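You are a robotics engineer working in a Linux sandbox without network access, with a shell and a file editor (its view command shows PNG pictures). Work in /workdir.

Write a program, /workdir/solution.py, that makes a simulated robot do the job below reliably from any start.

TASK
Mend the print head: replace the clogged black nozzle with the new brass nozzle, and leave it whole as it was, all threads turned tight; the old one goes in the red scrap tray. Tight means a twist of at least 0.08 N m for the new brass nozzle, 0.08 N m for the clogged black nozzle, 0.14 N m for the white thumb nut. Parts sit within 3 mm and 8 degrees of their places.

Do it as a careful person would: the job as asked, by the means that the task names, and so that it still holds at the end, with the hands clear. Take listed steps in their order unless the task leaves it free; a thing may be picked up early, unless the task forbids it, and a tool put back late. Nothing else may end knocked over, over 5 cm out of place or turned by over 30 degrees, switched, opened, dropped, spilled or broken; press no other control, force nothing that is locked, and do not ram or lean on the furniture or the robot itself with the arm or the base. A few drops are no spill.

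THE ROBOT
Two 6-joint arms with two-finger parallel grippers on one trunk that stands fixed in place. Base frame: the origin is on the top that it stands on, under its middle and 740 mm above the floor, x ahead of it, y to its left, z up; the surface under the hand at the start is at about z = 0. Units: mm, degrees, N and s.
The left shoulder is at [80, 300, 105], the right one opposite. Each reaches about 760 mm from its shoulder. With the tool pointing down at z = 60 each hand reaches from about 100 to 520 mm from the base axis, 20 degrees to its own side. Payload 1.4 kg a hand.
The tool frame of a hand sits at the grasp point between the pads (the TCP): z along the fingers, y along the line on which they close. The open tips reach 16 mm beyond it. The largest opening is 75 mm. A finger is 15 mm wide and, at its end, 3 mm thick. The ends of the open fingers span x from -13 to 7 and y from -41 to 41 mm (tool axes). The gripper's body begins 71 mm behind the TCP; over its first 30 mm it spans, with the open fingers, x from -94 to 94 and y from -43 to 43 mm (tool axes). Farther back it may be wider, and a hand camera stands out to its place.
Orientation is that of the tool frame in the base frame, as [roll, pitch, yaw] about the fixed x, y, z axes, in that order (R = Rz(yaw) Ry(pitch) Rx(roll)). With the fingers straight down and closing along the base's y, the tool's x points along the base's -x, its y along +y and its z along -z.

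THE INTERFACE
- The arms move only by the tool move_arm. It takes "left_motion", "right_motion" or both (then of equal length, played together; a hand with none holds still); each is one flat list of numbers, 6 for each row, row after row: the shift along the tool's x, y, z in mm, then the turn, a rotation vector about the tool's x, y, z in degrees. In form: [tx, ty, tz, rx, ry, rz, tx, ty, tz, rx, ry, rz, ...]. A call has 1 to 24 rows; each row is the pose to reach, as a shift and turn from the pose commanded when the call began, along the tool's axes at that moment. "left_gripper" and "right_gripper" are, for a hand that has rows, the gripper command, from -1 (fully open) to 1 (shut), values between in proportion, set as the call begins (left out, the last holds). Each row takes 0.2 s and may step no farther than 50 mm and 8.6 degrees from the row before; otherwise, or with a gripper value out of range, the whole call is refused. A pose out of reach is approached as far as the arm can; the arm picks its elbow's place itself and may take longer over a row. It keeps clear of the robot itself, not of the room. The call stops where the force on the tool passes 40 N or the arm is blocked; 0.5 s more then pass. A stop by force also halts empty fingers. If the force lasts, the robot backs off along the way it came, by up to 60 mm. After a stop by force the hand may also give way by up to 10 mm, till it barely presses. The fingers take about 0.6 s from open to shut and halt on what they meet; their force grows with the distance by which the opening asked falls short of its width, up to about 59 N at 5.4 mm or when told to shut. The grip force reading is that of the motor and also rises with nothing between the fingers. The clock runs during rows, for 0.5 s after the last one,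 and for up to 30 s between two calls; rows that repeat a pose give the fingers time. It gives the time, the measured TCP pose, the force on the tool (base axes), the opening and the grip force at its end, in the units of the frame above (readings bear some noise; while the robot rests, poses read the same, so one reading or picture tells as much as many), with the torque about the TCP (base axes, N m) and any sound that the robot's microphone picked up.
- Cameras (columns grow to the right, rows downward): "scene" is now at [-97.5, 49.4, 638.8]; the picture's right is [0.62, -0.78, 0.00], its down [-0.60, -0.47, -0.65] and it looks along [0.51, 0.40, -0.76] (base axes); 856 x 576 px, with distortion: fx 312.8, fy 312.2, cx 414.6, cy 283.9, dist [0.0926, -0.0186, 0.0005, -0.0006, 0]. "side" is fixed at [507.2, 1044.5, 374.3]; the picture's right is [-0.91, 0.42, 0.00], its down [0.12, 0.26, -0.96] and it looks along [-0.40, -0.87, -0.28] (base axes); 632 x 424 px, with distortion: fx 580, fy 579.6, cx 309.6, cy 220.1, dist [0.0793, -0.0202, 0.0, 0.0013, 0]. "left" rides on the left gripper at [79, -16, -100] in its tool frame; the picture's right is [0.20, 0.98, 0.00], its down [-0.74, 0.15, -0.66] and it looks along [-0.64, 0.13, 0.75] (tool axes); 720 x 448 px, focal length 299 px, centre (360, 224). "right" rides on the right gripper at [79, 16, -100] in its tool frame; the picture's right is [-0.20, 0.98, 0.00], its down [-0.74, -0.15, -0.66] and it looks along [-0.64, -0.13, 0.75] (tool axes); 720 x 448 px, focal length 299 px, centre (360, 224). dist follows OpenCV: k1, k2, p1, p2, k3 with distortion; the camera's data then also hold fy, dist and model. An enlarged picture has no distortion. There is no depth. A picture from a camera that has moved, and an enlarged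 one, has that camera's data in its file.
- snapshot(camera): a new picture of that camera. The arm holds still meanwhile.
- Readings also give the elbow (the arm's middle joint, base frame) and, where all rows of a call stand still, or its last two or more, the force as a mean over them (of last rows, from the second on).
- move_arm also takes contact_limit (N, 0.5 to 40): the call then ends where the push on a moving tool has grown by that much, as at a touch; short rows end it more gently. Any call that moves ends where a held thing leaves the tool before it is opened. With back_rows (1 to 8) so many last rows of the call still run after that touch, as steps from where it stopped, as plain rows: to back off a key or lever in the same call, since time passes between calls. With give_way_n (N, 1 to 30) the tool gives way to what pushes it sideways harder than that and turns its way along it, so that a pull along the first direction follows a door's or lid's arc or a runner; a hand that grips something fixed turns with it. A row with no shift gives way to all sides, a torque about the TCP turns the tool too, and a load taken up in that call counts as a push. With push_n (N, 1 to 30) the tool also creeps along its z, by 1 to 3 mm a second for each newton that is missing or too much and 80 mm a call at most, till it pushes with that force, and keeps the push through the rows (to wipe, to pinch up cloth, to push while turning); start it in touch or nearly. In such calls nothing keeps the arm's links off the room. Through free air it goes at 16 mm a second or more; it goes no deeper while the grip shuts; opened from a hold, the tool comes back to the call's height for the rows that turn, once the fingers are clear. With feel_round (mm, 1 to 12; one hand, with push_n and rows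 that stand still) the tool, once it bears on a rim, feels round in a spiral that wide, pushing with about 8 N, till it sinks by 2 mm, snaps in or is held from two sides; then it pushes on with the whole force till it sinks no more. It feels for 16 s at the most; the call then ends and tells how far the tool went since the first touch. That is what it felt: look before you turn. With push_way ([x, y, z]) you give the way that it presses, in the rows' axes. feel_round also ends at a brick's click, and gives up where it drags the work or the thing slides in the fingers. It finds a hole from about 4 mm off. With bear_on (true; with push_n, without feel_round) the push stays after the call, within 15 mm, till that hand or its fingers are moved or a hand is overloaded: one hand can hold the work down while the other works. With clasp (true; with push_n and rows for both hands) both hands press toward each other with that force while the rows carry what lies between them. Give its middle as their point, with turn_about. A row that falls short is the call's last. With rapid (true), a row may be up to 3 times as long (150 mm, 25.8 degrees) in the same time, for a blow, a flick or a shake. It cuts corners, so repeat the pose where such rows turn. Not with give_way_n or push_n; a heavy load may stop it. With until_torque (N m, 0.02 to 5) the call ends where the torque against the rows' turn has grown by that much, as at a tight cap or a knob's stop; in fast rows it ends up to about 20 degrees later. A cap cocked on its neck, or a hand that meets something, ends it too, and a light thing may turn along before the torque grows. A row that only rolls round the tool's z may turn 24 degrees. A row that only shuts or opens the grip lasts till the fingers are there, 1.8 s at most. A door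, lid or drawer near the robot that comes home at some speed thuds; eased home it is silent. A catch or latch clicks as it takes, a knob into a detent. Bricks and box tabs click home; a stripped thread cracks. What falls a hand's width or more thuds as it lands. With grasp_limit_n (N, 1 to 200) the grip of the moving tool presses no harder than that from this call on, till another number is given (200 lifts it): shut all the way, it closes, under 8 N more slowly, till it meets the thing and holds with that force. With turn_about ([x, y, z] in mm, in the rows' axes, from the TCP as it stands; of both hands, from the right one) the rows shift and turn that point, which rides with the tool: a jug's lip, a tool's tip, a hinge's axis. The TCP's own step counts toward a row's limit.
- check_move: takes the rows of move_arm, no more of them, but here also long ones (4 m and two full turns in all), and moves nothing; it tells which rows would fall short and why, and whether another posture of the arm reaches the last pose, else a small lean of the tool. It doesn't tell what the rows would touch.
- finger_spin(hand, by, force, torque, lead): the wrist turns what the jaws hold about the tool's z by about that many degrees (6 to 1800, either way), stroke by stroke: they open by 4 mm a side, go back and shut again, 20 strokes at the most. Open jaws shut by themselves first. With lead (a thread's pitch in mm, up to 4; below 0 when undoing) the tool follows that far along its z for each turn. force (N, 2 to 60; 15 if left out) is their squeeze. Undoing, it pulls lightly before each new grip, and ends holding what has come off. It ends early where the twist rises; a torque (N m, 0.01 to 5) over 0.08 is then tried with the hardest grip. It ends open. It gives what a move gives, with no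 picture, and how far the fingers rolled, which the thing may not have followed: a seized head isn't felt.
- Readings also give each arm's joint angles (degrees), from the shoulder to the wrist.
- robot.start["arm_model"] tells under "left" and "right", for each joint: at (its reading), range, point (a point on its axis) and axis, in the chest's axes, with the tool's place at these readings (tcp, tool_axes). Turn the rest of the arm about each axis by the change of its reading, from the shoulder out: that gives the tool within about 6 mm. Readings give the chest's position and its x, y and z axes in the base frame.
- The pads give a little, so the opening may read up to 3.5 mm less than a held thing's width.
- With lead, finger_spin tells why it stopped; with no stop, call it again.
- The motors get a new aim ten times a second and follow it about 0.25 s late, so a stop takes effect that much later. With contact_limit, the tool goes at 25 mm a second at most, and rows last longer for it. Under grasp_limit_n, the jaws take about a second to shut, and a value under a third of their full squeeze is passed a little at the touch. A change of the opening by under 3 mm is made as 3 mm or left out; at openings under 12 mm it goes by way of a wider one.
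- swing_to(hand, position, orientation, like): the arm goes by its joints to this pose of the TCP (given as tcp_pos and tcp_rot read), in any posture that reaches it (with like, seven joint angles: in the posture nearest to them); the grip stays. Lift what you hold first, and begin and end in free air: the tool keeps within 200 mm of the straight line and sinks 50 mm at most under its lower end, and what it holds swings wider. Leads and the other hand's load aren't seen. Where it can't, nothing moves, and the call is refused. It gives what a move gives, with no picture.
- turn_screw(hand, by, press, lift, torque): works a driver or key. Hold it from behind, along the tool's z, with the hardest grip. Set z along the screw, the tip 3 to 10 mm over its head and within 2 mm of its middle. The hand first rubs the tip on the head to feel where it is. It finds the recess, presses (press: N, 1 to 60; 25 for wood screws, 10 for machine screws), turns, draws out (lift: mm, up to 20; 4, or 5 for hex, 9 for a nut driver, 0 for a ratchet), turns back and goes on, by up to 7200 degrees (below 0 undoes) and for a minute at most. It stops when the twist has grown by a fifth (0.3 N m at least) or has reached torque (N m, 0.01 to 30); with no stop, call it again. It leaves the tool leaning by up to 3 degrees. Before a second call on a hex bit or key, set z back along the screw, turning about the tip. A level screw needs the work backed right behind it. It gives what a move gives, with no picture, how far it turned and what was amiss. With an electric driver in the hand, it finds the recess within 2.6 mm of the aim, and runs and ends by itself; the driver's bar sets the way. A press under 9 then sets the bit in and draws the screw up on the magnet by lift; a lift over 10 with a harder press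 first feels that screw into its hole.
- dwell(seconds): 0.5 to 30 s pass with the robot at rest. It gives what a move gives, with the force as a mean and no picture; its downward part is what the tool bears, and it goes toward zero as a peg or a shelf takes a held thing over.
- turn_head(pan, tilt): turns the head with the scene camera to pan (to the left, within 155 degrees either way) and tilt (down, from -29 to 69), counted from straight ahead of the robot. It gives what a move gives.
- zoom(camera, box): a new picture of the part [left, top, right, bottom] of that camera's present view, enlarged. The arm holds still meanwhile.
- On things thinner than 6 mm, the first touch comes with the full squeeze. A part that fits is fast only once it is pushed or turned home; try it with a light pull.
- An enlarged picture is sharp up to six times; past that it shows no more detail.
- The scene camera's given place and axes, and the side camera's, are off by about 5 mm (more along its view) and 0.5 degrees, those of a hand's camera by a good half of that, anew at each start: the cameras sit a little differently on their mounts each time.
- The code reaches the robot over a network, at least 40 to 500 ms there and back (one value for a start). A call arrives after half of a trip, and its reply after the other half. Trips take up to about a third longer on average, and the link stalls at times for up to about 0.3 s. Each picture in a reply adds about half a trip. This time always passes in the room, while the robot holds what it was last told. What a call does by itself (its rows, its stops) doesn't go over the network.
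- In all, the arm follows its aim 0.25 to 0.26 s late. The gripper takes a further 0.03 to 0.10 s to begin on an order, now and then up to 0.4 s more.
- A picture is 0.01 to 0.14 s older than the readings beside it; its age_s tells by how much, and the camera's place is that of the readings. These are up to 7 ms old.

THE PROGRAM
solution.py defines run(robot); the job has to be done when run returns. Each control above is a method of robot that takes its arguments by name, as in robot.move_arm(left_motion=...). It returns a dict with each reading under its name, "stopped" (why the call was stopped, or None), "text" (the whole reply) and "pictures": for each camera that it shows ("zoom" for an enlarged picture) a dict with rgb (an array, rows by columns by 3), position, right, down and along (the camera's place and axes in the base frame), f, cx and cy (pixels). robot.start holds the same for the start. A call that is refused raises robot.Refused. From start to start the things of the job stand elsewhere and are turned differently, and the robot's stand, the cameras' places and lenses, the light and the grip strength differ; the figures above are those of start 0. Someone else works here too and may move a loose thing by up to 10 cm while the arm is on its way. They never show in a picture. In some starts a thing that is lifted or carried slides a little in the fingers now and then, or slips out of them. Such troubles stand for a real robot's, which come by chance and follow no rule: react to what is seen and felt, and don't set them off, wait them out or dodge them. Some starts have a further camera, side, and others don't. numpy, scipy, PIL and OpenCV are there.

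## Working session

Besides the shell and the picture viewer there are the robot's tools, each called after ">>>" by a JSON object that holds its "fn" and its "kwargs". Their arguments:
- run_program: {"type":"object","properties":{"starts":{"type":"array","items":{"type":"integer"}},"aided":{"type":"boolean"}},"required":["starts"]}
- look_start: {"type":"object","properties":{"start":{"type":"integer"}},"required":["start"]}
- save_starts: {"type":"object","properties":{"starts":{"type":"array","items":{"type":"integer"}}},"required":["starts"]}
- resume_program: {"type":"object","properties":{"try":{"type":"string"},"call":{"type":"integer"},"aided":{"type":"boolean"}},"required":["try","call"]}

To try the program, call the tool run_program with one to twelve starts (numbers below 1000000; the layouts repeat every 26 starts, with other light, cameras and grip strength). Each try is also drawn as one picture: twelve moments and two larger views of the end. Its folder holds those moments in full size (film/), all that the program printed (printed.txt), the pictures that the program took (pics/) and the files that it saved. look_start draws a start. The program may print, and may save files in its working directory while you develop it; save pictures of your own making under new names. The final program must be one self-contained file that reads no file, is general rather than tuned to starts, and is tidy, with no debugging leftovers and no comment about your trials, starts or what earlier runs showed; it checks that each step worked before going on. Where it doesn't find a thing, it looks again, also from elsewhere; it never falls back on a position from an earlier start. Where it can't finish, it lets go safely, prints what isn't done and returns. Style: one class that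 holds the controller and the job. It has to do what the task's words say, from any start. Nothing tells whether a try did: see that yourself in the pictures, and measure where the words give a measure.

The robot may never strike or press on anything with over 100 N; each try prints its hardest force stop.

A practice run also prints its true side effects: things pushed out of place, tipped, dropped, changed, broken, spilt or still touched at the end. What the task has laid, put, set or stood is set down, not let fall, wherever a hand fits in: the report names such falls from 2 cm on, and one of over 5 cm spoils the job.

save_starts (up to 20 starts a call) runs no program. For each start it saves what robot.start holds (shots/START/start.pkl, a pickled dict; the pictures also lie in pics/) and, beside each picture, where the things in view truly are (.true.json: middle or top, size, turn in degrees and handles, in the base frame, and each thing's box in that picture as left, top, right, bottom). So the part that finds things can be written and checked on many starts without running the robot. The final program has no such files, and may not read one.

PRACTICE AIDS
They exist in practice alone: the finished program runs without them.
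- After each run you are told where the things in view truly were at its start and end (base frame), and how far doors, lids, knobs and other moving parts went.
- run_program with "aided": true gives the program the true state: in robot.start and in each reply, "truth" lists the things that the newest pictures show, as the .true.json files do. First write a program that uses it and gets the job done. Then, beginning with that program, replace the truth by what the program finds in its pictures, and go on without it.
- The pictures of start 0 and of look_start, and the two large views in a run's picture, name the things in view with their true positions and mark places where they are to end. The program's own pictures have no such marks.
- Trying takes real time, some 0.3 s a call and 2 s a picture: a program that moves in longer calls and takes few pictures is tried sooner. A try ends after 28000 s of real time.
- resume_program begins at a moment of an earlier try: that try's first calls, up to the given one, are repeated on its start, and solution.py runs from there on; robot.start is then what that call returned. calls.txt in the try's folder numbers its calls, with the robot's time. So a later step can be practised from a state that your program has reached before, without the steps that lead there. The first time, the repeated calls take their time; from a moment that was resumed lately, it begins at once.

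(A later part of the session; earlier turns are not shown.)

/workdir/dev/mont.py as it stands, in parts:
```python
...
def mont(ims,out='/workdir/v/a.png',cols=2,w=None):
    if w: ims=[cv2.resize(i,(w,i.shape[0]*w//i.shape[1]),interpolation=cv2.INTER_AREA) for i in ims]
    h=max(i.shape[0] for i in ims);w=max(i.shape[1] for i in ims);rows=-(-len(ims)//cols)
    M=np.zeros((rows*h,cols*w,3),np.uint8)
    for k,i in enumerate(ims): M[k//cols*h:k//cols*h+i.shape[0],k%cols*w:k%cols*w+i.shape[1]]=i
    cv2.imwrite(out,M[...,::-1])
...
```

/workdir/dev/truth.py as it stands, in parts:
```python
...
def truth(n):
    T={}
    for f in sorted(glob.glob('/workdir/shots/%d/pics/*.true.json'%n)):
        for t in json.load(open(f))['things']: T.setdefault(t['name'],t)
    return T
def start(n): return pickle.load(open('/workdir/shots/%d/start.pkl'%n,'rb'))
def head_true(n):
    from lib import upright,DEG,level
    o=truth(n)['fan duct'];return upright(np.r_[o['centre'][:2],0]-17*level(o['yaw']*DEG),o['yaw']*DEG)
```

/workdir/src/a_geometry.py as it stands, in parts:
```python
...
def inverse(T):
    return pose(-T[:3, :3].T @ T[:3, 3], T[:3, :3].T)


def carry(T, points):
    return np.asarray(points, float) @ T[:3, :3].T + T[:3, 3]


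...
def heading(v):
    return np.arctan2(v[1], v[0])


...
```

```bash
cd /workdir; cat src/c_vision.py src/d_arm.py
```

```text
# ---------------------------------------------------------------- fitting shapes to pictures

def camera_pose(picture):
    axes = np.c_[picture["right"], picture["down"], picture["along"]]
    return pose(picture["position"], Rotation.from_matrix(axes).as_matrix())


def pixels(picture, points):
    """Where points in the camera's frame show."""
    x = points[..., :2] / np.maximum(points[..., 2:], 1.0)
    if "dist" in picture:
        r = np.minimum((x * x).sum(-1, keepdims=True), 4.0)
        x = x * (1 + picture["dist"][0] * r + picture["dist"][1] * r * r)
    return x * [picture["f"], picture.get("fy", picture["f"])] + [picture["cx"], picture["cy"]]


def first_hits(things, rays):
    """Depth, normal and tone where rays meet things, given as (solids, pose in the camera)."""
    depth, normal = np.full(len(rays), np.inf), np.zeros((len(rays), 3))
    tone = np.tile(np.log(np.array(GREY) + 10.0), (len(rays), 1))
    for solids, T in things:
        eye, ways = inverse(T)[:3, 3], rays @ T[:3, :3]
        for s in solids:
            centre = s.centre - eye
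            near = np.flatnonzero(centre @ centre - (ways @ centre) ** 2 < s.radius ** 2)
            if len(near):
                slope = ways[near] @ s.planes[:, :3].T + 1e-12
                t = -(s.planes[:, :3] @ eye + s.planes[:, 3]) / slope
                entries = np.where(slope < 0, t, -np.inf)
                entry = entries.max(1)
                hit = (entry > 0) & (entry < np.minimum(np.where(slope >= 0, t, np.inf).min(1), depth[near]))
                i = near[hit]
                depth[i], tone[i] = entry[hit], s.tone
                normal[i] = s.planes[entries[hit].argmax(1), :3] @ T[:3, :3].T
    return depth, normal, tone


def outline(picture, solids, T, others=(), count=1400):
    """Points on the visible edges of the solids, with the change of colour expected across each."""
    eye, solids_used = inverse(T)[:3, 3], [s for s in solids if s.weight > 0]
    a, b, n1, n2 = np.concatenate([s.edges for s in solids_used]).transpose(1, 0, 2)
    owner = np.concatenate([np.full(len(s.edges), k) for k, s in enumerate(solids) if s.weight > 0])
    front1, front2 = ((eye - a) * n1).sum(1) > 0, ((eye - a) * n2).sum(1) > 0
    shows = (front1 != front2) | (front1 & ((n1 * n2).sum(1) < 0.8))
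    run = np.r_[0, np.cumsum(np.linalg.norm(b - a, axis=1) * shows)]
    at = (np.arange(count) + 0.5) * run[-1] / count
    i = np.searchsorted(run, at) - 1
    points = a[i] + (b - a)[i] * ((at - run[i]) / np.diff(run)[i])[:, None]
    X = carry(T, points)
    uv, ray, distance = pixels(picture, X), unit(X), np.linalg.norm(X, axis=1)
    along = unit(b - a)[i] @ T[:3, :3].T
    across = unit(np.cross(along, ray))
    gap = across * np.maximum(1.5 / picture["f"], 0.25 / distance)[:, None]
    things = [(solids, T), *others]
    (d0, _, _), (d1, m1, t1), (d2, m2, t2) = (first_hits(things, unit(ray + k * gap)) for k in (0, 1, -1))
    step = t1 - t2
    seamless = (np.abs(step).sum(1) < 1e-6) & ((m1 * m2).sum(1) > 0.9) & (np.maximum(d1, d2) < distance + 1)
    keep = ((X[:, 2] > 20) & (uv > 4).all(1) & (uv < np.array(picture["rgb"].shape[1::-1]) - 5).all(1)
            & (d0 > distance - 0.3) & (np.minimum(d1, d2) > distance - 4) & ~seamless
            & (np.abs((along * ray).sum(1)) < 0.97))
    tangent, normal = unit(pixels(picture, X + 0.1 * along) - uv), pixels(picture, X + 0.1 * across) - uv
    normal = unit(normal - tangent * (normal * tangent).sum(1, keepdims=True))
    step = step - 0.5 * step.mean(1, keepdims=True)
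    contrast = np.linalg.norm(step, axis=1)
    signed = contrast > 0.25
    weight = np.array([s.weight for s in solids])[owner[i]] * np.where(signed, 1, 0.6)
    return Bag(points=points[keep], normal=normal[keep], signed=signed[keep], contrast=contrast[keep],
               way=np.where(signed[:, None], unit(step), 3 ** -0.5)[keep], weight=weight[keep],
               owner=owner[i][keep])


def tones(picture, blur):
    """Logarithmic colours, in which brightness counts half as much as hue."""
    if ("tones", blur) not in picture:
        tone = np.log(cv2.GaussianBlur(picture["rgb"].astype(np.float32), (0, 0), blur) + 10)
        picture["tones", blur] = tone - 0.5 * tone.mean(2, keepdims=True)
    return picture["tones", blur]


def sample(image, uv):
    return cv2.remap(image, (uv - 0.5).astype(np.float32), None, cv2.INTER_LINEAR,
                     borderMode=cv2.BORDER_REPLICATE)


def edge_motion(picture, edges, T):
    """The edge points' pixels, and how far each moves along its normal when T is nudged."""
    X = carry(T, edges.points)
    uv = pixels(picture, X)
    G = np.stack([((pixels(picture, X + 0.05 * T[:3, k]) - uv) * edges.normal).sum(1) / 0.05
                  for k in range(3)], 1)
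    return uv, np.c_[G, np.cross(edges.points, G)]


def nearest_edges(picture, edges, uv, reach):
    """How far along its normal each point finds a matching edge, and how clear that is."""
    blur, steps = 1.0 if reach < 8 else 2.0, np.arange(-reach - 2, reach + 3)
    line = uv[:, None] + steps[:, None] * edges.normal[:, None]
    aside = 1.5 * blur * edges.normal[:, None, ::-1] * [-1, 1]
    tone = sum(sample(tones(picture, blur), line + k * aside) for k in (-1, 0, 1)) / 3
    g = ((tone[:, 2:] - tone[:, :-2]) * edges.way[:, None]).sum(2) * 1.25 * np.hypot(blur, 1)
    g = np.where(edges.signed[:, None], np.maximum(g, 0), np.abs(g))
    middle, steps, full = g[:, 1:-1], steps[2:-2], np.where(edges.signed, 0.25 * edges.contrast, 0.05)
    peak = (middle >= g[:, :-2]) & (middle > g[:, 2:])
    k = (peak * middle / (middle + full[:, None]) * np.exp(-0.5 * (steps / (0.6 * reach)) ** 2)).argmax(1)
    i = np.arange(len(k))
    a, b, c = g[i, k], g[i, k + 1], g[i, k + 2]
    miss = steps[k] + np.clip(0.5 * (a - c) / np.minimum(a - 2 * b + c, -1e-9), -0.5, 0.5)
    return miss, peak[i, k] * b ** 2 / (b ** 2 + full ** 2)


def refine(picture, solids, T, guess, cov, others=(), reaches=(10, 6, 4, 3, 3)):
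    """Pulls the pose T onto the picture's edges; score is the share of the edges that are found."""
    prior = np.linalg.inv(cov)
    for n, reach in enumerate(reaches):
        if n % 2 == 0:
            edges = outline(picture, solids, T, others)
        if len(edges.points) < 30:
            return Bag(pose=T, info=np.zeros((6, 6)), score=0.0, edges=edges, found=np.zeros(len(edges.points)))
        uv, J = edge_motion(picture, edges, T)
        miss, clear = nearest_edges(picture, edges, uv, reach)
        step, scale = np.zeros(6), max(0.35 * reach, 0.8)
        for _ in range(5):
            w = edges.weight * clear / (1 + ((miss - J @ step) / scale) ** 2) ** 2
            w = w * min(1, 60 / len(miss)) / scale ** 2
            info = (J.T * w) @ J
            step = np.linalg.solve(info + prior, (J.T * w) @ miss - prior @ offset(guess, T))
        T = nudge(T, step)
    found = clear * np.exp(-0.5 * ((miss - J @ step) / 1.5) ** 2)
    return Bag(pose=T, info=info, score=found @ edges.weight / edges.weight.sum(), edges=edges, found=found)


def search(picture, solids, guess, cov, others=(), seed=0, tries=1500):
    """Coarse to fine random search among the poses that cov allows."""
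    random, mean, width, prior = np.random.default_rng(seed), np.zeros(6), cov, np.linalg.inv(cov)
    for _ in range(8):
        edges = outline(picture, solids, nudge(guess, mean), others, 400)
        if len(edges.points) < 10:
            break
        J = edge_motion(picture, edges, nudge(guess, mean))[1]
        doubt = np.sqrt(((J @ width) * J).sum(1).mean())
        if doubt < 2:
            break
        blur = float(np.clip(2 ** np.round(np.log2(doubt / 4)), 1, 8))
        steps = mean + random.standard_normal((tries, 6)) @ np.linalg.cholesky(width).T
        steps[0] = mean
        uv = pixels(picture, carry(guess, edges.points @ turn(steps[:, 3:]).transpose(0, 2, 1) + steps[:, None, :3]))
        tone, aside = tones(picture, blur), 1.2 * blur * edges.normal
        g = ((sample(tone, uv + aside) - sample(tone, uv - aside)) * edges.way).sum(2)
        g = np.where(edges.signed, g, 0.4 * np.abs(g)) / (np.abs(g) + np.where(edges.signed, 0.5 * edges.contrast, 0.15))
        score = g @ edges.weight / edges.weight.sum() - 0.002 * ((steps @ prior) * steps).sum(1)
        best = steps[np.argsort(-score)[:tries // 30]]
        share = np.linspace(2, 0.2, len(best)) / (1.1 * len(best))
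        mean = share @ best
        width = 1.3 * ((best - mean).T * share) @ (best - mean) + 0.05 * width
    return nudge(guess, mean)


def track(picture, solids, guess, cov, others=()):
    """The best fit of the solids near the guessed pose (in the camera's frame)."""
    starts = [guess] + [search(picture, solids, guess, cov, others, seed) for seed in (0, 1)]
    return max((refine(picture, solids, T, guess, cov, others) for T in starts), key=lambda fit: fit.score)

# ---------------------------------------------------------------- the arm's kinematics (radians)

JOINTS = [0, 1, 3, 4, 5, 6]


def arm_model(start, hand):
    """The six joints that move, signed so that the first and the last count anticlockwise from above."""
    model = start["arm_model"][hand]
    chest = pose(start["chest position"], np.array(start["chest axes"]).T)
    tool = chest @ pose(model["tcp"], Rotation.from_matrix(np.array(model["tool_axes"]).T).as_matrix())
    ways = unit(np.array(model["axis"])[JOINTS] @ chest[:3, :3].T)
    signs = np.sign([ways[0, 2], 1, 1, 1, 1, -ways[5] @ tool[:3, 2]])
    return Bag(zero=np.array(model["at"])[JOINTS] * signs * DEG, signs=signs, tool=tool,
               limits=np.sort(np.array(model["range"])[JOINTS].T * signs * DEG, axis=0),
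               points=carry(chest, np.array(model["point"])[JOINTS]), ways=ways * signs[:, None])


def links(arm, q):
    """How each link lies at the joint angles q, compared with the model's posture."""
    T, frames = np.eye(4), []
    for R, point in zip(turn(arm.ways * (q - arm.zero)[:, None]), arm.points):
        T = T @ pose(point - R @ point, R)
        frames.append(T)
    return np.array(frames)


def forward(arm, q):
    return links(arm, q)[-1] @ arm.tool


def joints_for(arm, target, q):
    """The joint angles near q that put the tool at target, or None; limits are not applied."""
    for _ in range(40):
        frames = links(arm, q)
        T = frames[-1] @ arm.tool
        miss = np.r_[target[:3, 3] - T[:3, 3], 200 * T[:3, :3] @ offset(T, target)[3:]]
        if np.abs(miss).max() < 0.01:
            return q
        ways = np.einsum("kij,kj->ki", frames[:, :3, :3], arm.ways)
        points = np.einsum("kij,kj->ki", frames[:, :3, :3], arm.points) + frames[:, :3, 3]
        J = np.c_[np.cross(ways, T[:3, 3] - points), 200 * ways].T
        step = np.linalg.solve(J.T @ J + 4 * np.eye(6), J.T @ miss)
        q = q + step * min(1, 0.5 / np.abs(step).max())
    return None


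def posture(arm, target):
    """The joint angles that put the tool at target with the elbow up, or None; limits are not applied."""
    q = np.array([heading(target[:3, 3] - arm.points[0]), 10 * DEG, 90 * DEG, 80 * DEG, 90 * DEG, 0.0])
    q[5] = -offset(forward(arm, q), target)[5]
    q = joints_for(arm, target, q)
    if q is not None:
        q[5] = (q[5] + np.pi) % (2 * np.pi) - np.pi
    return q
```

```bash
cd /workdir; cat src/e_core.py
```

```text
# ---------------------------------------------------------------- the controller and the job

# Parts of the estimate: the joints' constant errors, their play, the hand camera's seat, the print head.
BIAS, PLAY, MOUNT, PLACE = slice(0, 6), slice(6, 12), slice(12, 18), slice(18, 24)
PLAY_SIZE = np.array([0.15, 0.12, 0.12, 0.3, 0.3, 0.4]) * DEG
LAG = np.array([0.1, 0.12, 0.15, 0.4, 0.5, 0.6]) * DEG
SHAPES = {"nut": NUT, "duct": DUCT, "sock": SOCK, "old nozzle": OLD_NOZZLE, "new nozzle": NEW_NOZZLE}
SEATS = {"nut": pose(STUD + 106.5 * UP), "duct": pose(STUD + 90 * UP), "sock": pose(85 * UP),
         "old nozzle": pose(85 * UP), "new nozzle": pose(85 * UP)}


class PrintHeadMender:
    def __init__(self, robot):
        self.robot = robot
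        self.start = robot.start
        self.reading = robot.start
        self.fitted = ["old nozzle", "sock", "duct", "nut"]
        self.held = None
        self.in_hand = None

    # ------------------------------------------------------------ readings and the estimate

    def choose_hand(self, head):
        self.hand = "left" if head[1, 3] > 0 else "right"
        self.arm = arm_model(self.start, self.hand)
        self.lens = self.start["pictures"][self.hand]
        self.mount_read = inverse(self.read_pose(self.start)) @ camera_pose(self.lens)
        self.head_guess = head
        self.state = np.zeros(24)
        self.cov = np.diag(np.r_[np.array([1.2, 1.2, 1.2, 2.5, 2.5, 2.5]) * DEG, PLAY_SIZE,
                                 [2.6] * 3, [0.4 * DEG] * 3, 7, 7, 0.3, 0.1 * DEG, 0.1 * DEG, 3 * DEG] ** 2)
        self.q = self.arm.zero
        self.note_pose(self.read_pose(self.reading))
        self.aim, self.aim_doubt, self.touching = self.q, 0.5, False

    def read(self, name):
        return np.array(self.reading[f"{self.hand}_{name}"])

    def read_pose(self, reply):
        axes = Rotation.from_euler("xyz", reply[f"{self.hand}_tcp_rot"], degrees=True).as_matrix()
        return pose(reply[f"{self.hand}_tcp_pos"], axes)

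    def note_pose(self, tool):
        """Takes a pose as the motors read it; the further a joint went, the less its error is known."""
        angles = self.read("joint angles")[JOINTS] * self.arm.signs * DEG
        q = joints_for(self.arm, tool, angles)
        q = angles if q is None else q
        travel = np.abs(q - self.q)
        keep = np.ones(24)
        keep[PLAY] = np.exp(-0.1 - travel / (2 * DEG))
        self.state *= keep
        self.cov *= np.outer(keep, keep)
        self.cov[PLAY, PLAY] += np.diag(PLAY_SIZE ** 2 * (1 - keep[PLAY] ** 2))
        self.cov[BIAS, BIAS] += np.diag((0.3 * DEG) ** 2 * travel * [0.2, 1, 1, 1, 0.5, 0.2])
        self.q = q

    def call(self, control, **arguments):
        reply = getattr(self.robot, control)(**arguments)
        if "left_tcp_pos" in reply:
            self.reading = reply
            self.note_pose(self.read_pose(reply))
        return reply

    def error(self):
        return self.state[BIAS] + self.state[PLAY]

    def tool(self, state=None):
        state = self.state if state is None else state
        return forward(self.arm, self.q + state[BIAS] + state[PLAY])

    def mount(self, state=None):
        return nudge(self.mount_read, (self.state if state is None else state)[MOUNT])

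    def eye(self, state=None):
        return self.tool(state) @ self.mount(state)

    def head(self, state=None):
        return nudge(self.head_guess, (self.state if state is None else state)[PLACE])

    # ------------------------------------------------------------ looking with the hand camera

    def picture(self, points, margin=10.0):
        """An enlarged picture of the hand camera that takes in the points."""
        size = np.array(self.lens["rgb"].shape[1::-1])
        X = carry(inverse(self.eye()), points)
        uv = np.clip(pixels(self.lens, X), 0, size)
        half = (np.ptp(uv, axis=0) / 2 + margin * self.lens["f"] / max(X[:, 2].mean(), 50)) / size
        half = np.clip(half.max(), 0.09, 0.49) * size
        middle = np.clip((uv.min(0) + uv.max(0)) / 2, half, size - half)
        corners = [int(v) for v in np.r_[middle - half, middle + half]]
        picture = self.call("zoom", camera=self.hand, box=corners)["pictures"]["zoom"]
        self.note_pose(camera_pose(picture) @ inverse(self.mount_read))
        return picture

    def hand_in_view(self):
        tool = inverse(self.mount())
        load = [(SHAPES[self.held], tool @ self.in_hand)] if self.held else []
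        return [(fingers(self.read("grip_width")), tool)] + load

    def head_solids(self):
        return HEAD + [moved(s, SEATS[name]) for name in self.fitted for s in SHAPES.get(name, ())]

    def measure(self, picture, solids, predict, own_cov, others, least):
        """Fits the solids near predict(state), their pose in the camera, and learns from a good fit."""
        guess = predict(self.state)
        H = np.stack([offset(guess, predict(self.state + 1e-5 * e)) / 1e-5 for e in np.eye(24)], 1)
        cov = H @ self.cov @ H.T + own_cov
        fit = track(picture, solids, guess, 2 * cov + spread(0.5, 0.3), others)
        fit.good = fit.score >= least
        if fit.good:
            seen = refine(picture, solids, fit.pose, guess, cov, others, (3, 3))
            gain = np.linalg.inv(cov)
            miss = gain @ offset(guess, seen.pose)
            gain = gain - gain @ np.linalg.inv(gain + seen.info) @ gain
            self.state = self.state + self.cov @ H.T @ miss
            self.cov = self.cov - self.cov @ H.T @ gain @ H @ self.cov
            fit.pose = seen.pose
        return fit

    def see_fingers(self):
        opening = float(self.read("grip_width"))
        picture = self.picture(carry(self.tool(), [(0, y * (opening / 2 + 8), z) for y in (-1, 1) for z in (16, -22)]), 6)
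        return self.measure(picture, fingers(opening), lambda state: inverse(self.mount(state)),
                            spread(0.1, 0.1), (), 0.35).good

    def see_head(self, picture=None):
        if picture is None:
            picture = self.picture(carry(self.head(), [(-30, -25, 30), (60, 25, 30), (-30, 25, 30), (60, -25, 30),
                                                       (-20, 0, 110), (55, 0, 115)]), 14)
        return self.measure(picture, self.head_solids(), lambda state: inverse(self.eye(state)) @ self.head(state),
                            spread(0.05, 0.05), self.hand_in_view(), 0.35)

    # ------------------------------------------------------------ moving

    def send(self, aims, grip=None, **options):
        """Gives the arm these joint aims, a row each; tells whether it went through without a stop."""
        most, queue = np.array([48, 8.3 * DEG]) * (3 if options.get("rapid") else 1), []
        for a, b in zip([self.aim, *aims], aims):
            step = np.linalg.norm(offset(forward(self.arm, a), forward(self.arm, b)).reshape(2, 3), axis=1)
            queue += list(np.linspace(a, b, int((step / most).max()) + 2)[1:])
        if grip is not None:
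            options[f"{self.hand}_gripper"] = float(np.clip(1 - grip / 37.5, -1, 1))
        for k in range(0, len(queue), 24):
            rows = [offset(forward(self.arm, self.aim), forward(self.arm, q)) for q in queue[k:k + 24]]
            options[f"{self.hand}_motion"] = [float(v) for row in rows for v in np.r_[row[:3], row[3:] / DEG]]
            stopped = self.call("move_arm", **options)["stopped"]
            self.aim = self.q if stopped or "push_n" in options else queue[k:k + 24][-1]
            if stopped:
                self.aim_doubt = 10.0
                return False
        return True

    def learn_aim(self, lead, doubt):
        """In free air, the joints show where the arm is really aimed."""
        share = self.aim_doubt / (self.aim_doubt + doubt)
        self.aim = self.aim + share * (self.q + lead - self.aim)
        self.aim_doubt = (1 - share) * self.aim_doubt + 0.1

    def follow(self, path, **options):
        """Takes the true joints along path, aiming ahead of each by what its friction holds back."""
        last, lead, aims = self.q, np.clip(self.aim - self.q, -LAG, LAG), []
        for q in np.array(path) - self.error():
            lead, last = np.clip(lead + 3 * (q - last), -LAG, LAG), q
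            aims.append(q + lead)
        done = self.send(aims, **options)
        if done and not self.touching:
            self.learn_aim(lead, 1.0)
        return done

    def line(self, target, pace=25.0, turning=7.0):
        """Joint angles that take the true tool straight to target, in steps of pace mm at most."""
        here, a, b = self.tool(), self.q + self.error(), posture(self.arm, target)
        swing = max(np.abs(b - a).max(), np.linalg.norm(offset(here, target)[3:]))
        n = int(np.ceil(max(np.linalg.norm(target[:3, 3] - here[:3, 3]) / pace, swing / (turning * DEG), 1)))
        return [joints_for(self.arm, pose(here[:3, 3] + t * (target - here)[:3, 3], forward(self.arm, q)[:3, :3]), q)
                for t in np.arange(1, n + 1) / n for q in [a + t * (b - a)]]

    def move(self, target, pace=25.0, turning=7.0, rest=0, **options):
        path = self.line(target, pace, turning)
        return self.follow(path + path[-1:] * rest, **options)

    def aimed(self):
        return forward(self.arm, self.aim + self.error())

    def steer(self, poses, **options):
        """Aims the true tool at the poses, a row each, with no allowance for friction."""
        return self.send([posture(self.arm, T) - self.error() for T in poses], **options)

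    def sink(self, depth, pace=1.5, **options):
        """Lowers the aim straight down, or raises it."""
        start, n = self.aimed(), int(np.ceil(abs(depth) / pace))
        return self.steer([shifted(start, -UP * depth * k / n) for k in range(1, n + 1)], **options)

    def line_up(self, goal, look, mm=0.6, tries=6):
        """Comes down to goal() again and again, always the same way so that friction repeats itself,
        and takes out the error that look() shows."""
        for _ in range(tries):
            aimed = goal() @ inverse(self.tool()) @ self.aimed()
            aside = unit(np.cross(UP, aimed[:3, 3] - self.arm.points[0]))
            self.steer([shifted(aimed, UP * h + aside * a) for h, a in
                        ((7, 1), (7, 2.5), (5.6, 2), (4.2, 1.2), (2.8, 0.4), (1.4, 0), (0, 0))])
            look()
            miss = goal()[:3, 3] - self.tool()[:3, 3]
            if np.linalg.norm(miss[:2]) < mm and abs(miss[2]) < 1.2:
                return True
        return False

    def set_grip(self, opening, force=None):
        return self.send([self.aim], opening, **({} if force is None else {"grasp_limit_n": force}))

    def rolled(self, position, roll):
        """The tool pose that points down at position with the last joint at roll."""
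        yaw = heading(self.arm.points[0] - position) + roll
        for _ in range(4):
            yaw += roll - posture(self.arm, pointing_down(position, yaw))[5]
        return pointing_down(position, yaw)

    def see_part(self, name, guess, cov, picture, others, least=0.35):
        """Pose of a part in the hand camera's frame."""
        return self.measure(picture, SHAPES[name], lambda state: guess, cov, others, least)
```

```bash
cd /workdir; cat dev/lib.py dev/lg dev/mont.py dev/truth.py; cat solution.py
```

```text
"dev access to the source parts + logging"
import glob,pickle,sys,os,time
for _f in sorted(glob.glob('/workdir/src/*.py')): exec(compile(open(_f).read(),_f,'exec'))
np.set_printoptions(precision=2,suppress=True,linewidth=200)
T00=time.time()
K=np.array([1,1,1,1/DEG,1/DEG,1/DEG])
def draw(p,fits):
    im=p['rgb'].copy()
    for f in fits:
        for u,g in zip(pixels(p,carry(f.pose,f.edges.points)),f.found):
            im[int(np.clip(u[1],0,im.shape[0]-1)),int(np.clip(u[0],0,im.shape[1]-1))]=(0,255,0) if g>.4 else (255,0,255)
    return im
class Dev(PrintHeadMender):
    def __init__(s,robot):
        s.n=0;s.ncall=0;s.truth={};s.log=open('log.txt','w',buffering=1)
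        super().__init__(robot)
        for t in robot.start.get('truth',[]): s.truth[t['name']]=t
    def p(s,*a): print(*a,file=s.log)
    def call(s,control,**a):
        r=super().call(control,**a);s.ncall+=1
        for t in r.get('truth',[]): s.truth[t['name']]=t
        if 'left_tcp_pos' in r and hasattr(s,'hand'):
            T=inverse(s.head())@s.tool()
            ex=[l for l in r['text'].split('\n') if not l.startswith(('stops so far','clock','left_','right_','chest','head pan','left joints','right joints'))]
            m=a.get(s.hand+'_motion')
            s.p('#%d %.0fs/%.0f'%(s.ncall,r['clock'],time.time()-T00),control,'%dr'%(len(m)//6) if m else '',{k.replace(s.hand+'_',''):(round(v,2) if isinstance(v,float) else v) for k,v in a.items() if 'motion' not in k and k!='hand'} or '',
              '-> p',T[:3,3].round(1),'z',(T[:2,2]/DEG).round(1),'j6 %.0f'%(s.q[5]/DEG),'F',s.read('force'),'Tz',s.read('torque')[2],'w',s.read('grip_width'),s.read('grasp_force'),*ex)
        return r
    def save(s,p,fits=(),tag=''):
        q={k:v for k,v in p.items() if isinstance(k,str)}
        if hasattr(s,'hand'): q.update(eye=s.eye(),tool=s.tool(),head=s.head(),mount=s.mount(),width=float(s.read('grip_width')),hand=s.hand,in_hand=s.in_hand,held=s.held,fitted=list(s.fitted),q=s.q)
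        q.update(tag=tag,fits=list(fits),truth=dict(s.truth));pickle.dump(q,open('p%03d.pkl'%s.n,'wb'));s.n+=1
    def measure(s,picture,solids,predict,own_cov,others,least):
        g=predict(s.state);f=super().measure(picture,solids,predict,own_cov,others,least);tag=sys._getframe(1).f_code.co_name
        s.p('  pic',s.n,tag,'score %.2f n %d'%(f.score,len(f.found)),'surprise',(offset(g,f.pose)*K).round(1));s.save(picture,[f],tag);return f
    def shot(s,points,margin=10,tag=''):
        p=s.picture(np.atleast_2d(points),margin);s.p('  pic',s.n,tag);s.save(p,tag=tag);return p
    def side(s,at,half=45,tag='side',cam='side'):
        p=s.start['pictures'][cam];Hh,W=p['rgb'].shape[:2];u=pixels(p,carry(inverse(camera_pose(p)),[at]))[0]
        k=min(half*p['f']/np.linalg.norm(np.array(at)-p['position']),Hh/2-1);kw=k*W/Hh;u=np.clip(u,[kw,k],[W-kw,Hh-k])
        p=s.call('zoom',camera=cam,box=[int(u[0]-kw),int(u[1]-k),int(u[0]+kw),int(u[1]+k)])['pictures']['zoom'];s.p('  pic',s.n,tag);s.save(p,tag=tag)
    def tr(s,name):
        t=s.truth.get(name);s.p('  TRUTH',name,t and (t['centre'],t['yaw'],t['tilt'],t['foot_top_z']))
    def checkpoint(s,tag):
        d={k:v for k,v in vars(s).items() if k not in('robot','log')};pickle.dump(d,open('ck_%s.pkl'%tag,'wb'));s.p('CHECKPOINT',tag,'call',s.ncall)
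    def restore(s,run,tag):
        d=pickle.load(open(glob.glob('/workdir/runs/%s/ck_%s.pkl'%(run,tag))[0],'rb'));vars(s).update(d);s.n=0
        if not hasattr(s,'aim'):
            s.arm=arm_model(s.start,s.hand);g=s.arm.signs;s.q=s.q*g;k=np.r_[g,g,np.ones(12)];s.state=s.state*k;s.cov=s.cov*np.outer(k,k);s.aim=s.q
        if not hasattr(s,'aim_doubt'): s.aim_doubt=10;s.touching=False
#!/bin/bash
# last run's log (or run glob $1)
d=$(ls -dt /workdir/runs/${1:-*}* | head -1); echo $d; sed 's/  */ /g; s/\[ /[/g; s/\. / /g; s/\.\]/]/g; s/move_arm //; s/-0 /0 /g' $d/log.txt
import sys,pickle,glob,cv2,numpy as np
def mont(ims,out='/workdir/v/a.png',cols=2,w=None):
    if w: ims=[cv2.resize(i,(w,i.shape[0]*w//i.shape[1]),interpolation=cv2.INTER_AREA) for i in ims]
    h=max(i.shape[0] for i in ims);w=max(i.shape[1] for i in ims);rows=-(-len(ims)//cols)
    M=np.zeros((rows*h,cols*w,3),np.uint8)
    for k,i in enumerate(ims): M[k//cols*h:k//cols*h+i.shape[0],k%cols*w:k%cols*w+i.shape[1]]=i
    cv2.imwrite(out,M[...,::-1])
def load(run,n):
    r,s=(str(run)+':*').split(':')[:2]
    return pickle.load(open(glob.glob('/workdir/runs/%03d_start%s/p%03d.pkl'%(int(r),s,n))[0],'rb'))
if __name__=='__main__':
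    sys.path.insert(0,'/workdir/dev');from lib import draw
    run=sys.argv[1];cols=int(sys.argv[2]);w=int(sys.argv[3]);ims=[]
    for a in sys.argv[4:]:
        for n in (range(int(a.split('-')[0]),int(a.split('-')[1])+1) if '-' in a else [int(a)]):
            p=load(run,n);i=draw(p,p.get('fits',[]));cv2.putText(i,'%d %s'%(n,p.get('tag','')),(5,25),0,.8,(255,255,0),2);ims.append(i)
    mont(ims,cols=cols,w=w)
import json,glob,pickle,numpy as np
def truth(n):
    T={}
    for f in sorted(glob.glob('/workdir/shots/%d/pics/*.true.json'%n)):
        for t in json.load(open(f))['things']: T.setdefault(t['name'],t)
    return T
def start(n): return pickle.load(open('/workdir/shots/%d/start.pkl'%n,'rb'))
def head_true(n):
    from lib import upright,DEG,level
    o=truth(n)['fan duct'];return upright(np.r_[o['centre'][:2],0]-17*level(o['yaw']*DEG),o['yaw']*DEG)
import sys;sys.path.insert(0,'/workdir/dev')
from lib import *
def run(robot):
    s=Dev(robot);s.restore('021_start1','oldtight');c=s.head()[:3,3]
    for r0,F in ((0,20),(-80,20),(0,40),(80,40)):
        s.set_grip(30);s.touching=False;s.move(s.rolled(c+UP*96.5,(r0+12)*DEG),turning=14,rapid=True);s.see_head();c=s.head()[:3,3]
        s.line_up(lambda:s.rolled(c+UP*96.5,r0*DEG),lambda:0,tries=2);s.set_grip(0,F);s.touching=True;A=s.aimed();y0=heading(s.tool()[:3,0]);print('--',r0,F,s.read('grasp_force'))
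        for k in range(9):
            s.steer([pose(A[:3,3],turn(-UP*k*DEG)@A[:3,:3])]*2);Ft=s.read('force')@s.tool()[:3,:3]
            print(k,'lead %.2f rolled %.2f Tz %.2f'%((s.aim-s.q)[5]/DEG,(heading(s.tool()[:3,0])-y0)/DEG,s.read('torque')[2]),Ft.round(1),s.truth['clogged black nozzle']['yaw'],s.reading['stopped'] or '',[l for l in s.reading['text'].split('\n') if 'heard' in l] or '')
```

View /workdir/start0/pics/000_scene.png

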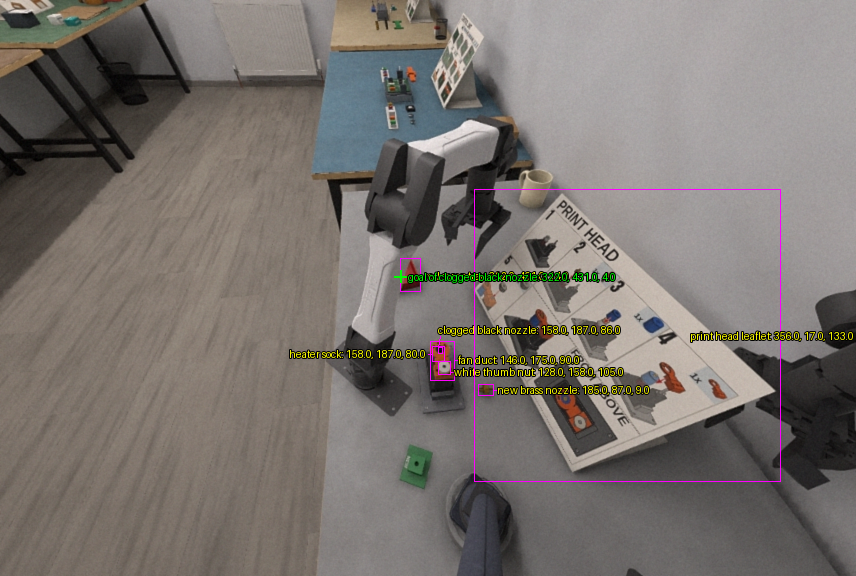

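```bash
cd /workdir; cat dev/dim2.py dev/t10.py; python3 -c "
import sys;sys.path.insert(0,'dev')
from truth import *
import json
for k,v in truth(0).items(): print(k,json.dumps(v))
s=start(0);print(s.keys());print(json.dumps(s['arm_model']['left']))
"; ls runs/021_start1 | head -30
```

```text
"fit dimensions: make(D)->solids in a frame; views: list of (picture, T_cam_frame, others, fixed solids in that frame, free pose?)"
from lib import *
from mont import load,mont
def dimfit(make,D,views,its=6,free=None,sig=2.0,cov=spread(1.5,.7)):
    D=dict(D);names=list(free or D);D0=dict(D)
    for it in range(its):
        A=np.eye(len(names))/sig**2;b=np.array([(D0[n]-D[n])/sig**2 for n in names]);fits=[]
        for v in views:
            p,T,others,key=v[:4];S=make(D,key);E=outline(p,S,T,others,3000)
            uv,J=edge_motion(p,E,T);reach=[14,10,6,4,3,3,3,3][it];miss,clear=nearest_edges(p,E,uv,reach)
            G=np.zeros((len(miss),len(names)))
            for k,n in enumerate(names):
                S2=make({**D,n:D[n]+.05},key)
                for o in np.unique(E.owner):
                    d=(S2[o].points-S[o].points)/.05
                    if np.abs(d).max()<1e-9: continue
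                    i=np.flatnonzero(E.owner==o);P=S[o].points;ed=S[o].edges;a,bb=ed[:,0],ed[:,1]
                    t=np.clip(((E.points[i,None]-a)*(bb-a)).sum(2)/((bb-a)**2).sum(1),0,1);j=np.linalg.norm(a+t[...,None]*(bb-a)-E.points[i,None],axis=2).argmin(1);t=t[np.arange(len(i)),j][:,None]
                    ia=np.linalg.norm(P-a[j,None],axis=2).argmin(1);ib=np.linalg.norm(P-bb[j,None],axis=2).argmin(1)
                    G[i,k]=(J[i,:3]*(d[ia]*(1-t)+d[ib]*t)).sum(1)
            sc=max(.35*reach,.8);w=E.weight*clear/(1+(miss/sc)**2)**(1 if it<2 else 2)/sc**2*min(1,200/len(miss))
            Hp=(J.T*w)@J+np.linalg.inv(cov);Hc=(J.T*w)@G;gp=(J.T*w)@miss
            A+=(G.T*w)@G-Hc.T@np.linalg.solve(Hp,Hc);b+=(G.T*w)@miss-Hc.T@np.linalg.solve(Hp,gp)
            v[4:]=[(Hp,Hc,gp)];fits.append(Bag(pose=T,edges=E,found=clear*np.exp(-.5*(miss/1.5)**2)))
        x=np.linalg.solve(A,b)
        for n,d in zip(names,x): D[n]+=d
        for v in views: Hp,Hc,gp=v[4];v[1]=nudge(v[1],np.linalg.solve(Hp,gp-Hc@x))
    print(' '.join('%s=%.2f(%.2f)'%(n,D[n],s) for n,s in zip(names,np.sqrt(np.diag(np.linalg.inv(A))))));print('scores',np.array([f.found.mean() for f in fits]))
    return D,fits
from dim2 import *
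D=dict(st=107,sr=3,stip=1.9,pz=88,pr=2,ptip=1.2,px0=31.4,px1=52.4,py=16.5,pc=1.5,ptop=82,fr=12.5,fz=66,hr=10,hz=79,cr=9.3,cz=90,nr=4,nz=98,sk=14,skz=93,skh=4.6)
DARK=(45,36,30)
def make(D,key):
    d=Bag(**D)
    S=HEAD[:4]+HEAD[5:]+[box((d.px0,d.px1),(-d.py,d.py),(40,d.ptop),BLACK,chamfer=d.pc),lathe([(d.sr,82),(d.sr,d.st-1.5),(d.stip,d.st)],ALLOY,(42,0),2,24)]
    S+=[lathe([(d.pr,82),(d.pr,d.pz-1),(d.ptip,d.pz)],ALLOY,(42,y),2,20) for y in(-12,12)]
    S+=[rod(d.fr,(64,d.fz),ALLOY),rod(d.hr,(66,d.hz),ALLOY),rod(d.cr,(d.hz,d.cz),DARK),lathe([(d.nr,90),(d.nr,d.nz),(.5,102)],DARK,sides=20)]
    if key=='sock': S+=[rod(d.sk,(66,d.skz),BLUE),rod(d.skh,(90,d.skz+.05),(15,20,35))]
    return S
V=[]
for n in (11,13,15,17,24,26,28,30,12,14,16,18,25,27,29,31):
    p=load('17:1',n);V.append([p,inverse(p['eye'])@p['head'],[(fingers(p['width']),inverse(p['mount']))],'sock' if n<20 else 'bare'])
D,F=dimfit(make,D,V,8)
mont([draw(V[i][0],[F[i]]) for i in (9,11,12,13,14,15)],cols=2)
fan duct {"name": "fan duct", "centre": [146.0, 175.0, 90.0], "size": [72.0, 38.0, 16.0], "yaw": -135.0, "tilt": 0, "foot_top_z": [82.0, 98.0]}
new brass nozzle {"name": "new brass nozzle", "centre": [185.0, 87.0, 9.0], "size": [18.0, 18.0, 33.0], "yaw": 135.0, "tilt": 90, "foot_top_z": [0.0, 18.0]}
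heater sock {"name": "heater sock", "centre": [158.0, 187.0, 80.0], "size": [28.0, 28.0, 27.0], "yaw": -135.0, "tilt": 0, "foot_top_z": [66.0, 93.0]}
white thumb nut {"name": "white thumb nut", "centre": [128.0, 158.0, 105.0], "size": [22.0, 22.0, 13.0], "yaw": -135.0, "tilt": 0, "foot_top_z": [98.0, 111.0]}
clogged black nozzle {"name": "clogged black nozzle", "centre": [158.0, 187.0, 86.0], "size": [18.0, 18.0, 33.0], "yaw": -135.0, "tilt": 0, "foot_top_z": [69.0, 102.0]}
red scrap tray inside {"name": "red scrap tray inside", "top": [322.0, 431.0, 4.0], "size": [100.0, 70.0], "yaw": -124.0}
red scrap tray {"name": "red scrap tray", "centre": [322.0, 431.0, 14.0], "size": [110.0, 80.0, 28.0], "yaw": -124.0, "tilt": 0, "foot_top_z": [0.0, 28.0], "box": [499, 0, 720, 140]}
print head leaflet {"name": "print head leaflet", "centre": [356.0, 17.0, 133.0], "size": [420.0, 193.0, 265.0], "yaw": -126.0, "tilt": 0, "foot_top_z": [0.0, 265.0], "box": [0, 0, 288, 448]}
brass brush {"name": "brass brush", "centre": [52.0, -505.0, 9.0], "size": [160.0, 14.0, 18.0], "yaw": -123.0, "tilt": 0, "foot_top_z": [0.0, 18.0]}
dict_keys(['stopped', 'text', 'clock', 'left_tcp_pos', 'left_tcp_rot', 'left_force', 'left_torque', 'left_grip_width', 'left_grasp_force', 'left_joint angles', 'left_elbow', 'right_tcp_pos', 'right_tcp_rot', 'right_force', 'right_torque', 'right_grip_width', 'right_grasp_force', 'right_joint angles', 'right_elbow', 'chest position', 'chest axes', 'head pan, tilt', 'pictures', 'arm_model'])
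{"at": [0.31, 24.8, 0.01, 73.22, 81.63, 89.42, 0.75], "range": [[-148.0, 173.0], [-88.0, 118.0], [0.0, 0.0], [2.0, 175.0], [-88.0, 88.0], [2.0, 178.0], [-118.0, 118.0]], "point": [[60.0, 300.0, -40.9], [80.0, 299.9, 0.0], [80.0, 299.9, 0.0], [190.7, 299.3, 239.7], [441.7, 297.9, 264.9], [481.7, 297.7, 191.1], [442.4, 297.6, 155.6]], "axis": [[0.0, 0.0, -1.0], [0.0054, 1.0, 0.0], [0.0, 0.0, 0.0], [0.0054, 1.0, 0.0], [0.0054, 1.0, 0.0], [1.0, -0.0054, 0.006], [-0.006, 0.0101, 0.9999]], "slides": [false, false, false, false, false, false, false], "tcp": [399.1, 295.9, 24.4], "tool_axes": [[-1.0, -0.0077, -0.0059], [-0.0077, 0.9999, -0.0102], [0.006, -0.0101, -0.9999]]}
calls.txt
ck_oldloose.pkl
ck_oldtight.pkl
film
film.png
log.txt
p000.pkl
p001.pkl
p002.pkl
p003.pkl
p004.pkl
p005.pkl
p006.pkl
p007.pkl
p008.pkl
p009.pkl
p010.pkl
p011.pkl
p012.pkl
p013.pkl
p014.pkl
p015.pkl
p016.pkl
p017.pkl
p018.pkl
p019.pkl
p020.pkl
p021.pkl
p022.pkl
p023.pkl
```

```bash
cd /workdir; cat > /tmp/l.py <<'E'
import sys;sys.path.insert(0,'/workdir/dev')
from lib import *
from truth import *
for n in range(26):
    T=truth(n);H=head_true(n);Hi=inverse(H);hy=heading(H[:3,0])/DEG
    base=np.array([60,300*np.sign(H[1,3]),0])
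    def f(k):
        t=T.get(k)
        if not t: return '   -   '
        c=carry(Hi,t['centre']);return '(%4d %4d y%4d)'%(c[0],c[1],(t['yaw']-hy+180)%360-180)
    nz=T.get('new brass nozzle');r=np.array(nz['centre'])-base
    print(n,'base',carry(Hi,base)[:2].round(),'noz',f('new brass nozzle'),'z%d t%d'%(nz['centre'][2],nz['tilt']),'r %d'%np.hypot(*r[:2]),'rel %d'%((nz['yaw']-heading(r)/DEG+180)%360-180),'leaf',f('print head leaflet'),'tray',f('red scrap tray'),'stand',f('nozzle stand'))
E
python3 /tmp/l.py
```

```text
0 base [ -11. -149.] noz (  51   89 y -90) z9 t90 r 246 rel -165 leaf ( -19  260 y   9) tray (-288  -56 y  11) stand    -   
1 base [ 190. -148.] noz ( 209  -26 y 113) z9 t90 r 123 rel 32 leaf ( -33  289 y   3) tray (-262  -72 y -10) stand ( 253   50 y   7)
2 base [-201. -149.] noz (  -5  -82 y  83) z9 t90 r 207 rel 64 leaf ( -33  282 y   7) tray (-301   38 y -26) stand ( 197   47 y  31)
3 base [ -11. -149.] noz ( 115  -93 y -87) z9 t90 r 138 rel -110 leaf ( -59  294 y  18) tray (-170  -37 y -19) stand ( 137   36 y -11)
4 base [-206.  -69.] noz ( 138  -39 y 137) z9 t90 r 345 rel 132 leaf (  55  300 y   7) tray (-314   93 y  32) stand ( 232   48 y  -1)
5 base [-201. -149.] noz (  17  -92 y 113) z9 t90 r 226 rel 98 leaf (  87  258 y  -4) tray (-330  -18 y  -5) stand ( 197 -116 y  32)
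6 base [-201. -149.] noz ( 217   61 y 136) z9 t90 r 468 rel 109 leaf ( -25  253 y  13) tray (-306   30 y   1) stand ( 239  -91 y  20)
7 base [-110. -148.] noz (  -4  -33 y -18) z17 t90 r 156 rel -65 leaf ( -71  258 y   9) tray (-252   47 y  18) stand    -   
8 base [-201. -149.] noz ( 213   42 y  18) z9 t90 r 457 rel -6 leaf (  43  242 y  -6) tray (-234   -2 y   2) stand ( 210  -62 y -10)
9 base [ -11. -149.] noz ( 138   31 y  17) z9 t90 r 234 rel -33 leaf ( -33  239 y  -4) tray (-189   29 y -12) stand ( 154  -26 y   5)
10 base [ -11. -149.] noz ( 215  150 y 172) z9 t90 r 375 rel 119 leaf (  43  300 y   1) tray ( -72   90 y  -6) stand    -   
11 base [-206.  -69.] noz ( 122   67 y -56) z9 t90 r 355 rel -78 leaf (  32  282 y -15) tray (-305  104 y -31) stand ( 240  -74 y  11)
12 base [ 190. -148.] noz (  53   56 y 114) z10 t123 r 245 rel -9 leaf (  31  268 y   7) tray (-223  -84 y  -1) stand ( 181   70 y  33)
13 base [ -11. -149.] noz ( 109 -101 y  28) z9 t90 r 129 rel 6 leaf ( -53  239 y -15) tray (-308  -55 y  32) stand ( 142   12 y   5)
14 base [ 190. -148.] noz (-112  -48 y -55) z9 t90 r 317 rel 143 leaf ( -11  241 y   5) tray (-225   13 y -30) stand ( 175  -35 y   3)
15 base [ 190. -148.] noz ( -16   98 y  56) z9 t90 r 321 rel -73 leaf ( -55  292 y   2) tray (-238   33 y -20) stand ( 225  -12 y -30)
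16 base [ 190. -148.] noz ( 240    2 y -22) z9 t90 r 159 rel -93 leaf ( -63  255 y   8) tray (-278  -29 y  30) stand ( 146   36 y -35)
17 base [-201. -149.] noz (  84  -91 y -40) z9 t90 r 292 rel -51 leaf (  56  294 y  17) tray (-297   33 y  38) stand ( 212    0 y  -5)
18 base [ -11. -149.] noz ( -15   35 y-141) z17 t90 r 184 rel 127 leaf ( -41  277 y -17) tray (-184   16 y  38) stand ( 144   62 y -10)
19 base [  -1. -148.] noz ( 219  -98 y  12) z9 t90 r 226 rel 0 leaf (  96  183 y  -1) tray (-265  174 y -38) stand ( 205  -11 y -17)
20 base [-151. -148.] noz (  -4   58 y-177) z9 t90 r 253 rel 128 leaf (  67  272 y  -6) tray (-184   36 y  27) stand ( 130   42 y  -2)
21 base [-201. -149.] noz (  91   99 y-166) z9 t90 r 384 rel 153 leaf (  51  283 y  10) tray ( -86   74 y  16) stand (  82 -130 y -24)
22 base [-201. -149.] noz ( 241    0 y-110) z9 t90 r 467 rel -128 leaf (  74  260 y -16) tray (-245  115 y  -1) stand ( 101  -84 y  -4)
23 base [-201. -149.] noz ( 154   82 y   8) z9 t90 r 424 rel -25 leaf (  33  266 y  10) tray (-306   21 y  40) stand ( 259   41 y  16)
24 base [-201.  291.] noz ( 152   90 y-162) z9 t90 r 406 rel -132 leaf ( 127  233 y   1) tray (-294   12 y -17) stand ( 181   -9 y -36)
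25 base [-201. -149.] noz ( 202 -135 y  78) z9 t90 r 403 rel 76 leaf (   9  193 y   5) tray (-294   39 y  37) stand (  98  -79 y  26)
```

```bash
cd /workdir; cat > /tmp/l.py <<'E'
import sys;sys.path.insert(0,'/workdir/dev')
from lib import *
from truth import *
from mont import mont
ims=[]
for n in range(26):
    s=start(n);print(n,np.round(s['pictures']['scene']['position']),s['head pan, tilt'],list(s['pictures']),np.round(s['left_tcp_pos']),np.round(s['right_tcp_pos']))
for n in (0,7,24,4):
    s=start(n)
    if 'side' in s['pictures']: ims.append(s['pictures']['side']['rgb'])
mont(ims,cols=2)
E
python3 /tmp/l.py
```

```text
0 [-98.  49. 639.] [38.3, 49.7] ['scene', 'right', 'left', 'side'] [399. 296. 129.] [ 301. -242.  130.]
1 [-83.  26. 641.] [18.3, 48.0] ['scene', 'right', 'left', 'side'] [399. 296. 131.] [ 301. -241.  130.]
2 [-97. -39. 631.] [-31.4, 55.3] ['scene', 'right', 'left', 'side'] [301. 241. 141.] [ 400. -296.  131.]
3 [-118.   40.  617.] [43.6, 67.8] ['scene', 'right', 'left', 'side'] [400. 296. 134.] [ 301. -242.  130.]
4 [-103.   40.  626.] [34.7, 59.3] ['scene', 'right', 'left', 'side'] [308. 297. 147.] [ 399. -297.  131.]
5 [-115.  -52.  626.] [-49.3, 59.4] ['scene', 'right', 'left', 'side'] [301. 241. 130.] [ 400. -297.  131.]
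6 [-93. -30. 630.] [-24.0, 56.1] ['scene', 'right', 'left', 'side'] [301. 241. 130.] [ 400. -297.  131.]
7 [-99.  32. 626.] [27.2, 59.5] ['scene', 'right', 'left', 'side'] [400. 296. 124.] [ 301. -241.  130.]
8 [-115.  -52.  626.] [-49.6, 59.7] ['scene', 'right', 'left', 'side'] [301. 241. 138.] [ 400. -298.  131.]
9 [-95.  17. 624.] [14.5, 61.1] ['scene', 'right', 'left', 'side'] [400. 296. 129.] [ 301. -241.  130.]
10 [-89.   7. 628.] [5.6, 57.6] ['scene', 'right', 'left', 'side'] [400. 296. 128.] [ 302. -243.  295.]
11 [-119.   41.  616.] [45.2, 68.5] ['scene', 'right', 'left', 'side'] [308. 297. 130.] [ 400. -297.  131.]
12 [-90.  24. 631.] [19.3, 55.2] ['scene', 'right', 'left', 'side'] [399. 296. 124.] [ 302. -241.  123.]
13 [-116.   56.  628.] [52.0, 57.6] ['scene', 'right', 'left', 'side'] [399. 297. 122.] [ 301. -241.  130.]
14 [-97.  48. 638.] [37.3, 50.4] ['scene', 'right', 'left', 'side'] [400. 297. 122.] [ 301. -242.  122.]
15 [-95.  32. 630.] [26.4, 56.2] ['scene', 'right', 'left', 'side'] [400. 297. 125.] [ 301. -242.  131.]
16 [-95.  49. 642.] [37.1, 47.4] ['scene', 'right', 'left', 'side'] [400. 296. 133.] [ 301. -241.  134.]
17 [-94. -27. 628.] [-22.0, 57.9] ['scene', 'right', 'left', 'side'] [301. 241. 130.] [ 400. -296.  131.]
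18 [-95.  25. 627.] [21.2, 59.1] ['scene', 'right', 'left', 'side'] [400. 296. 124.] [ 302. -241.  130.]
19 [-99.  -9. 619.] [-8.0, 65.4] ['scene', 'right', 'left', 'side'] [301. 242. 146.] [ 308. -296.  130.]
20 [-103.  -41.  628.] [-35.9, 58.1] ['scene', 'right', 'left', 'side'] [301. 241. 135.] [ 309. -296.  130.]
21 [-96. -56. 648.] [-41.4, 43.4] ['scene', 'right', 'left', 'side'] [302. 241. 130.] [ 400. -297.  131.]
22 [-89. -18. 630.] [-14.4, 56.0] ['scene', 'right', 'left', 'side'] [301. 242. 139.] [ 399. -297.  131.]
23 [-96. -24. 625.] [-20.3, 60.5] ['scene', 'right', 'left', 'side'] [302. 241. 129.] [ 400. -296.  131.]
24 [-80.  -0. 639.] [-0.2, 49.7] ['scene', 'right', 'left', 'side'] [399. 296. 120.] [ 399. -297.  131.]
25 [-116.  -53.  620.] [-50.2, 61.2] ['scene', 'right', 'left', 'side'] [301. 241. 130.] [ 399. -296.  131.]
```

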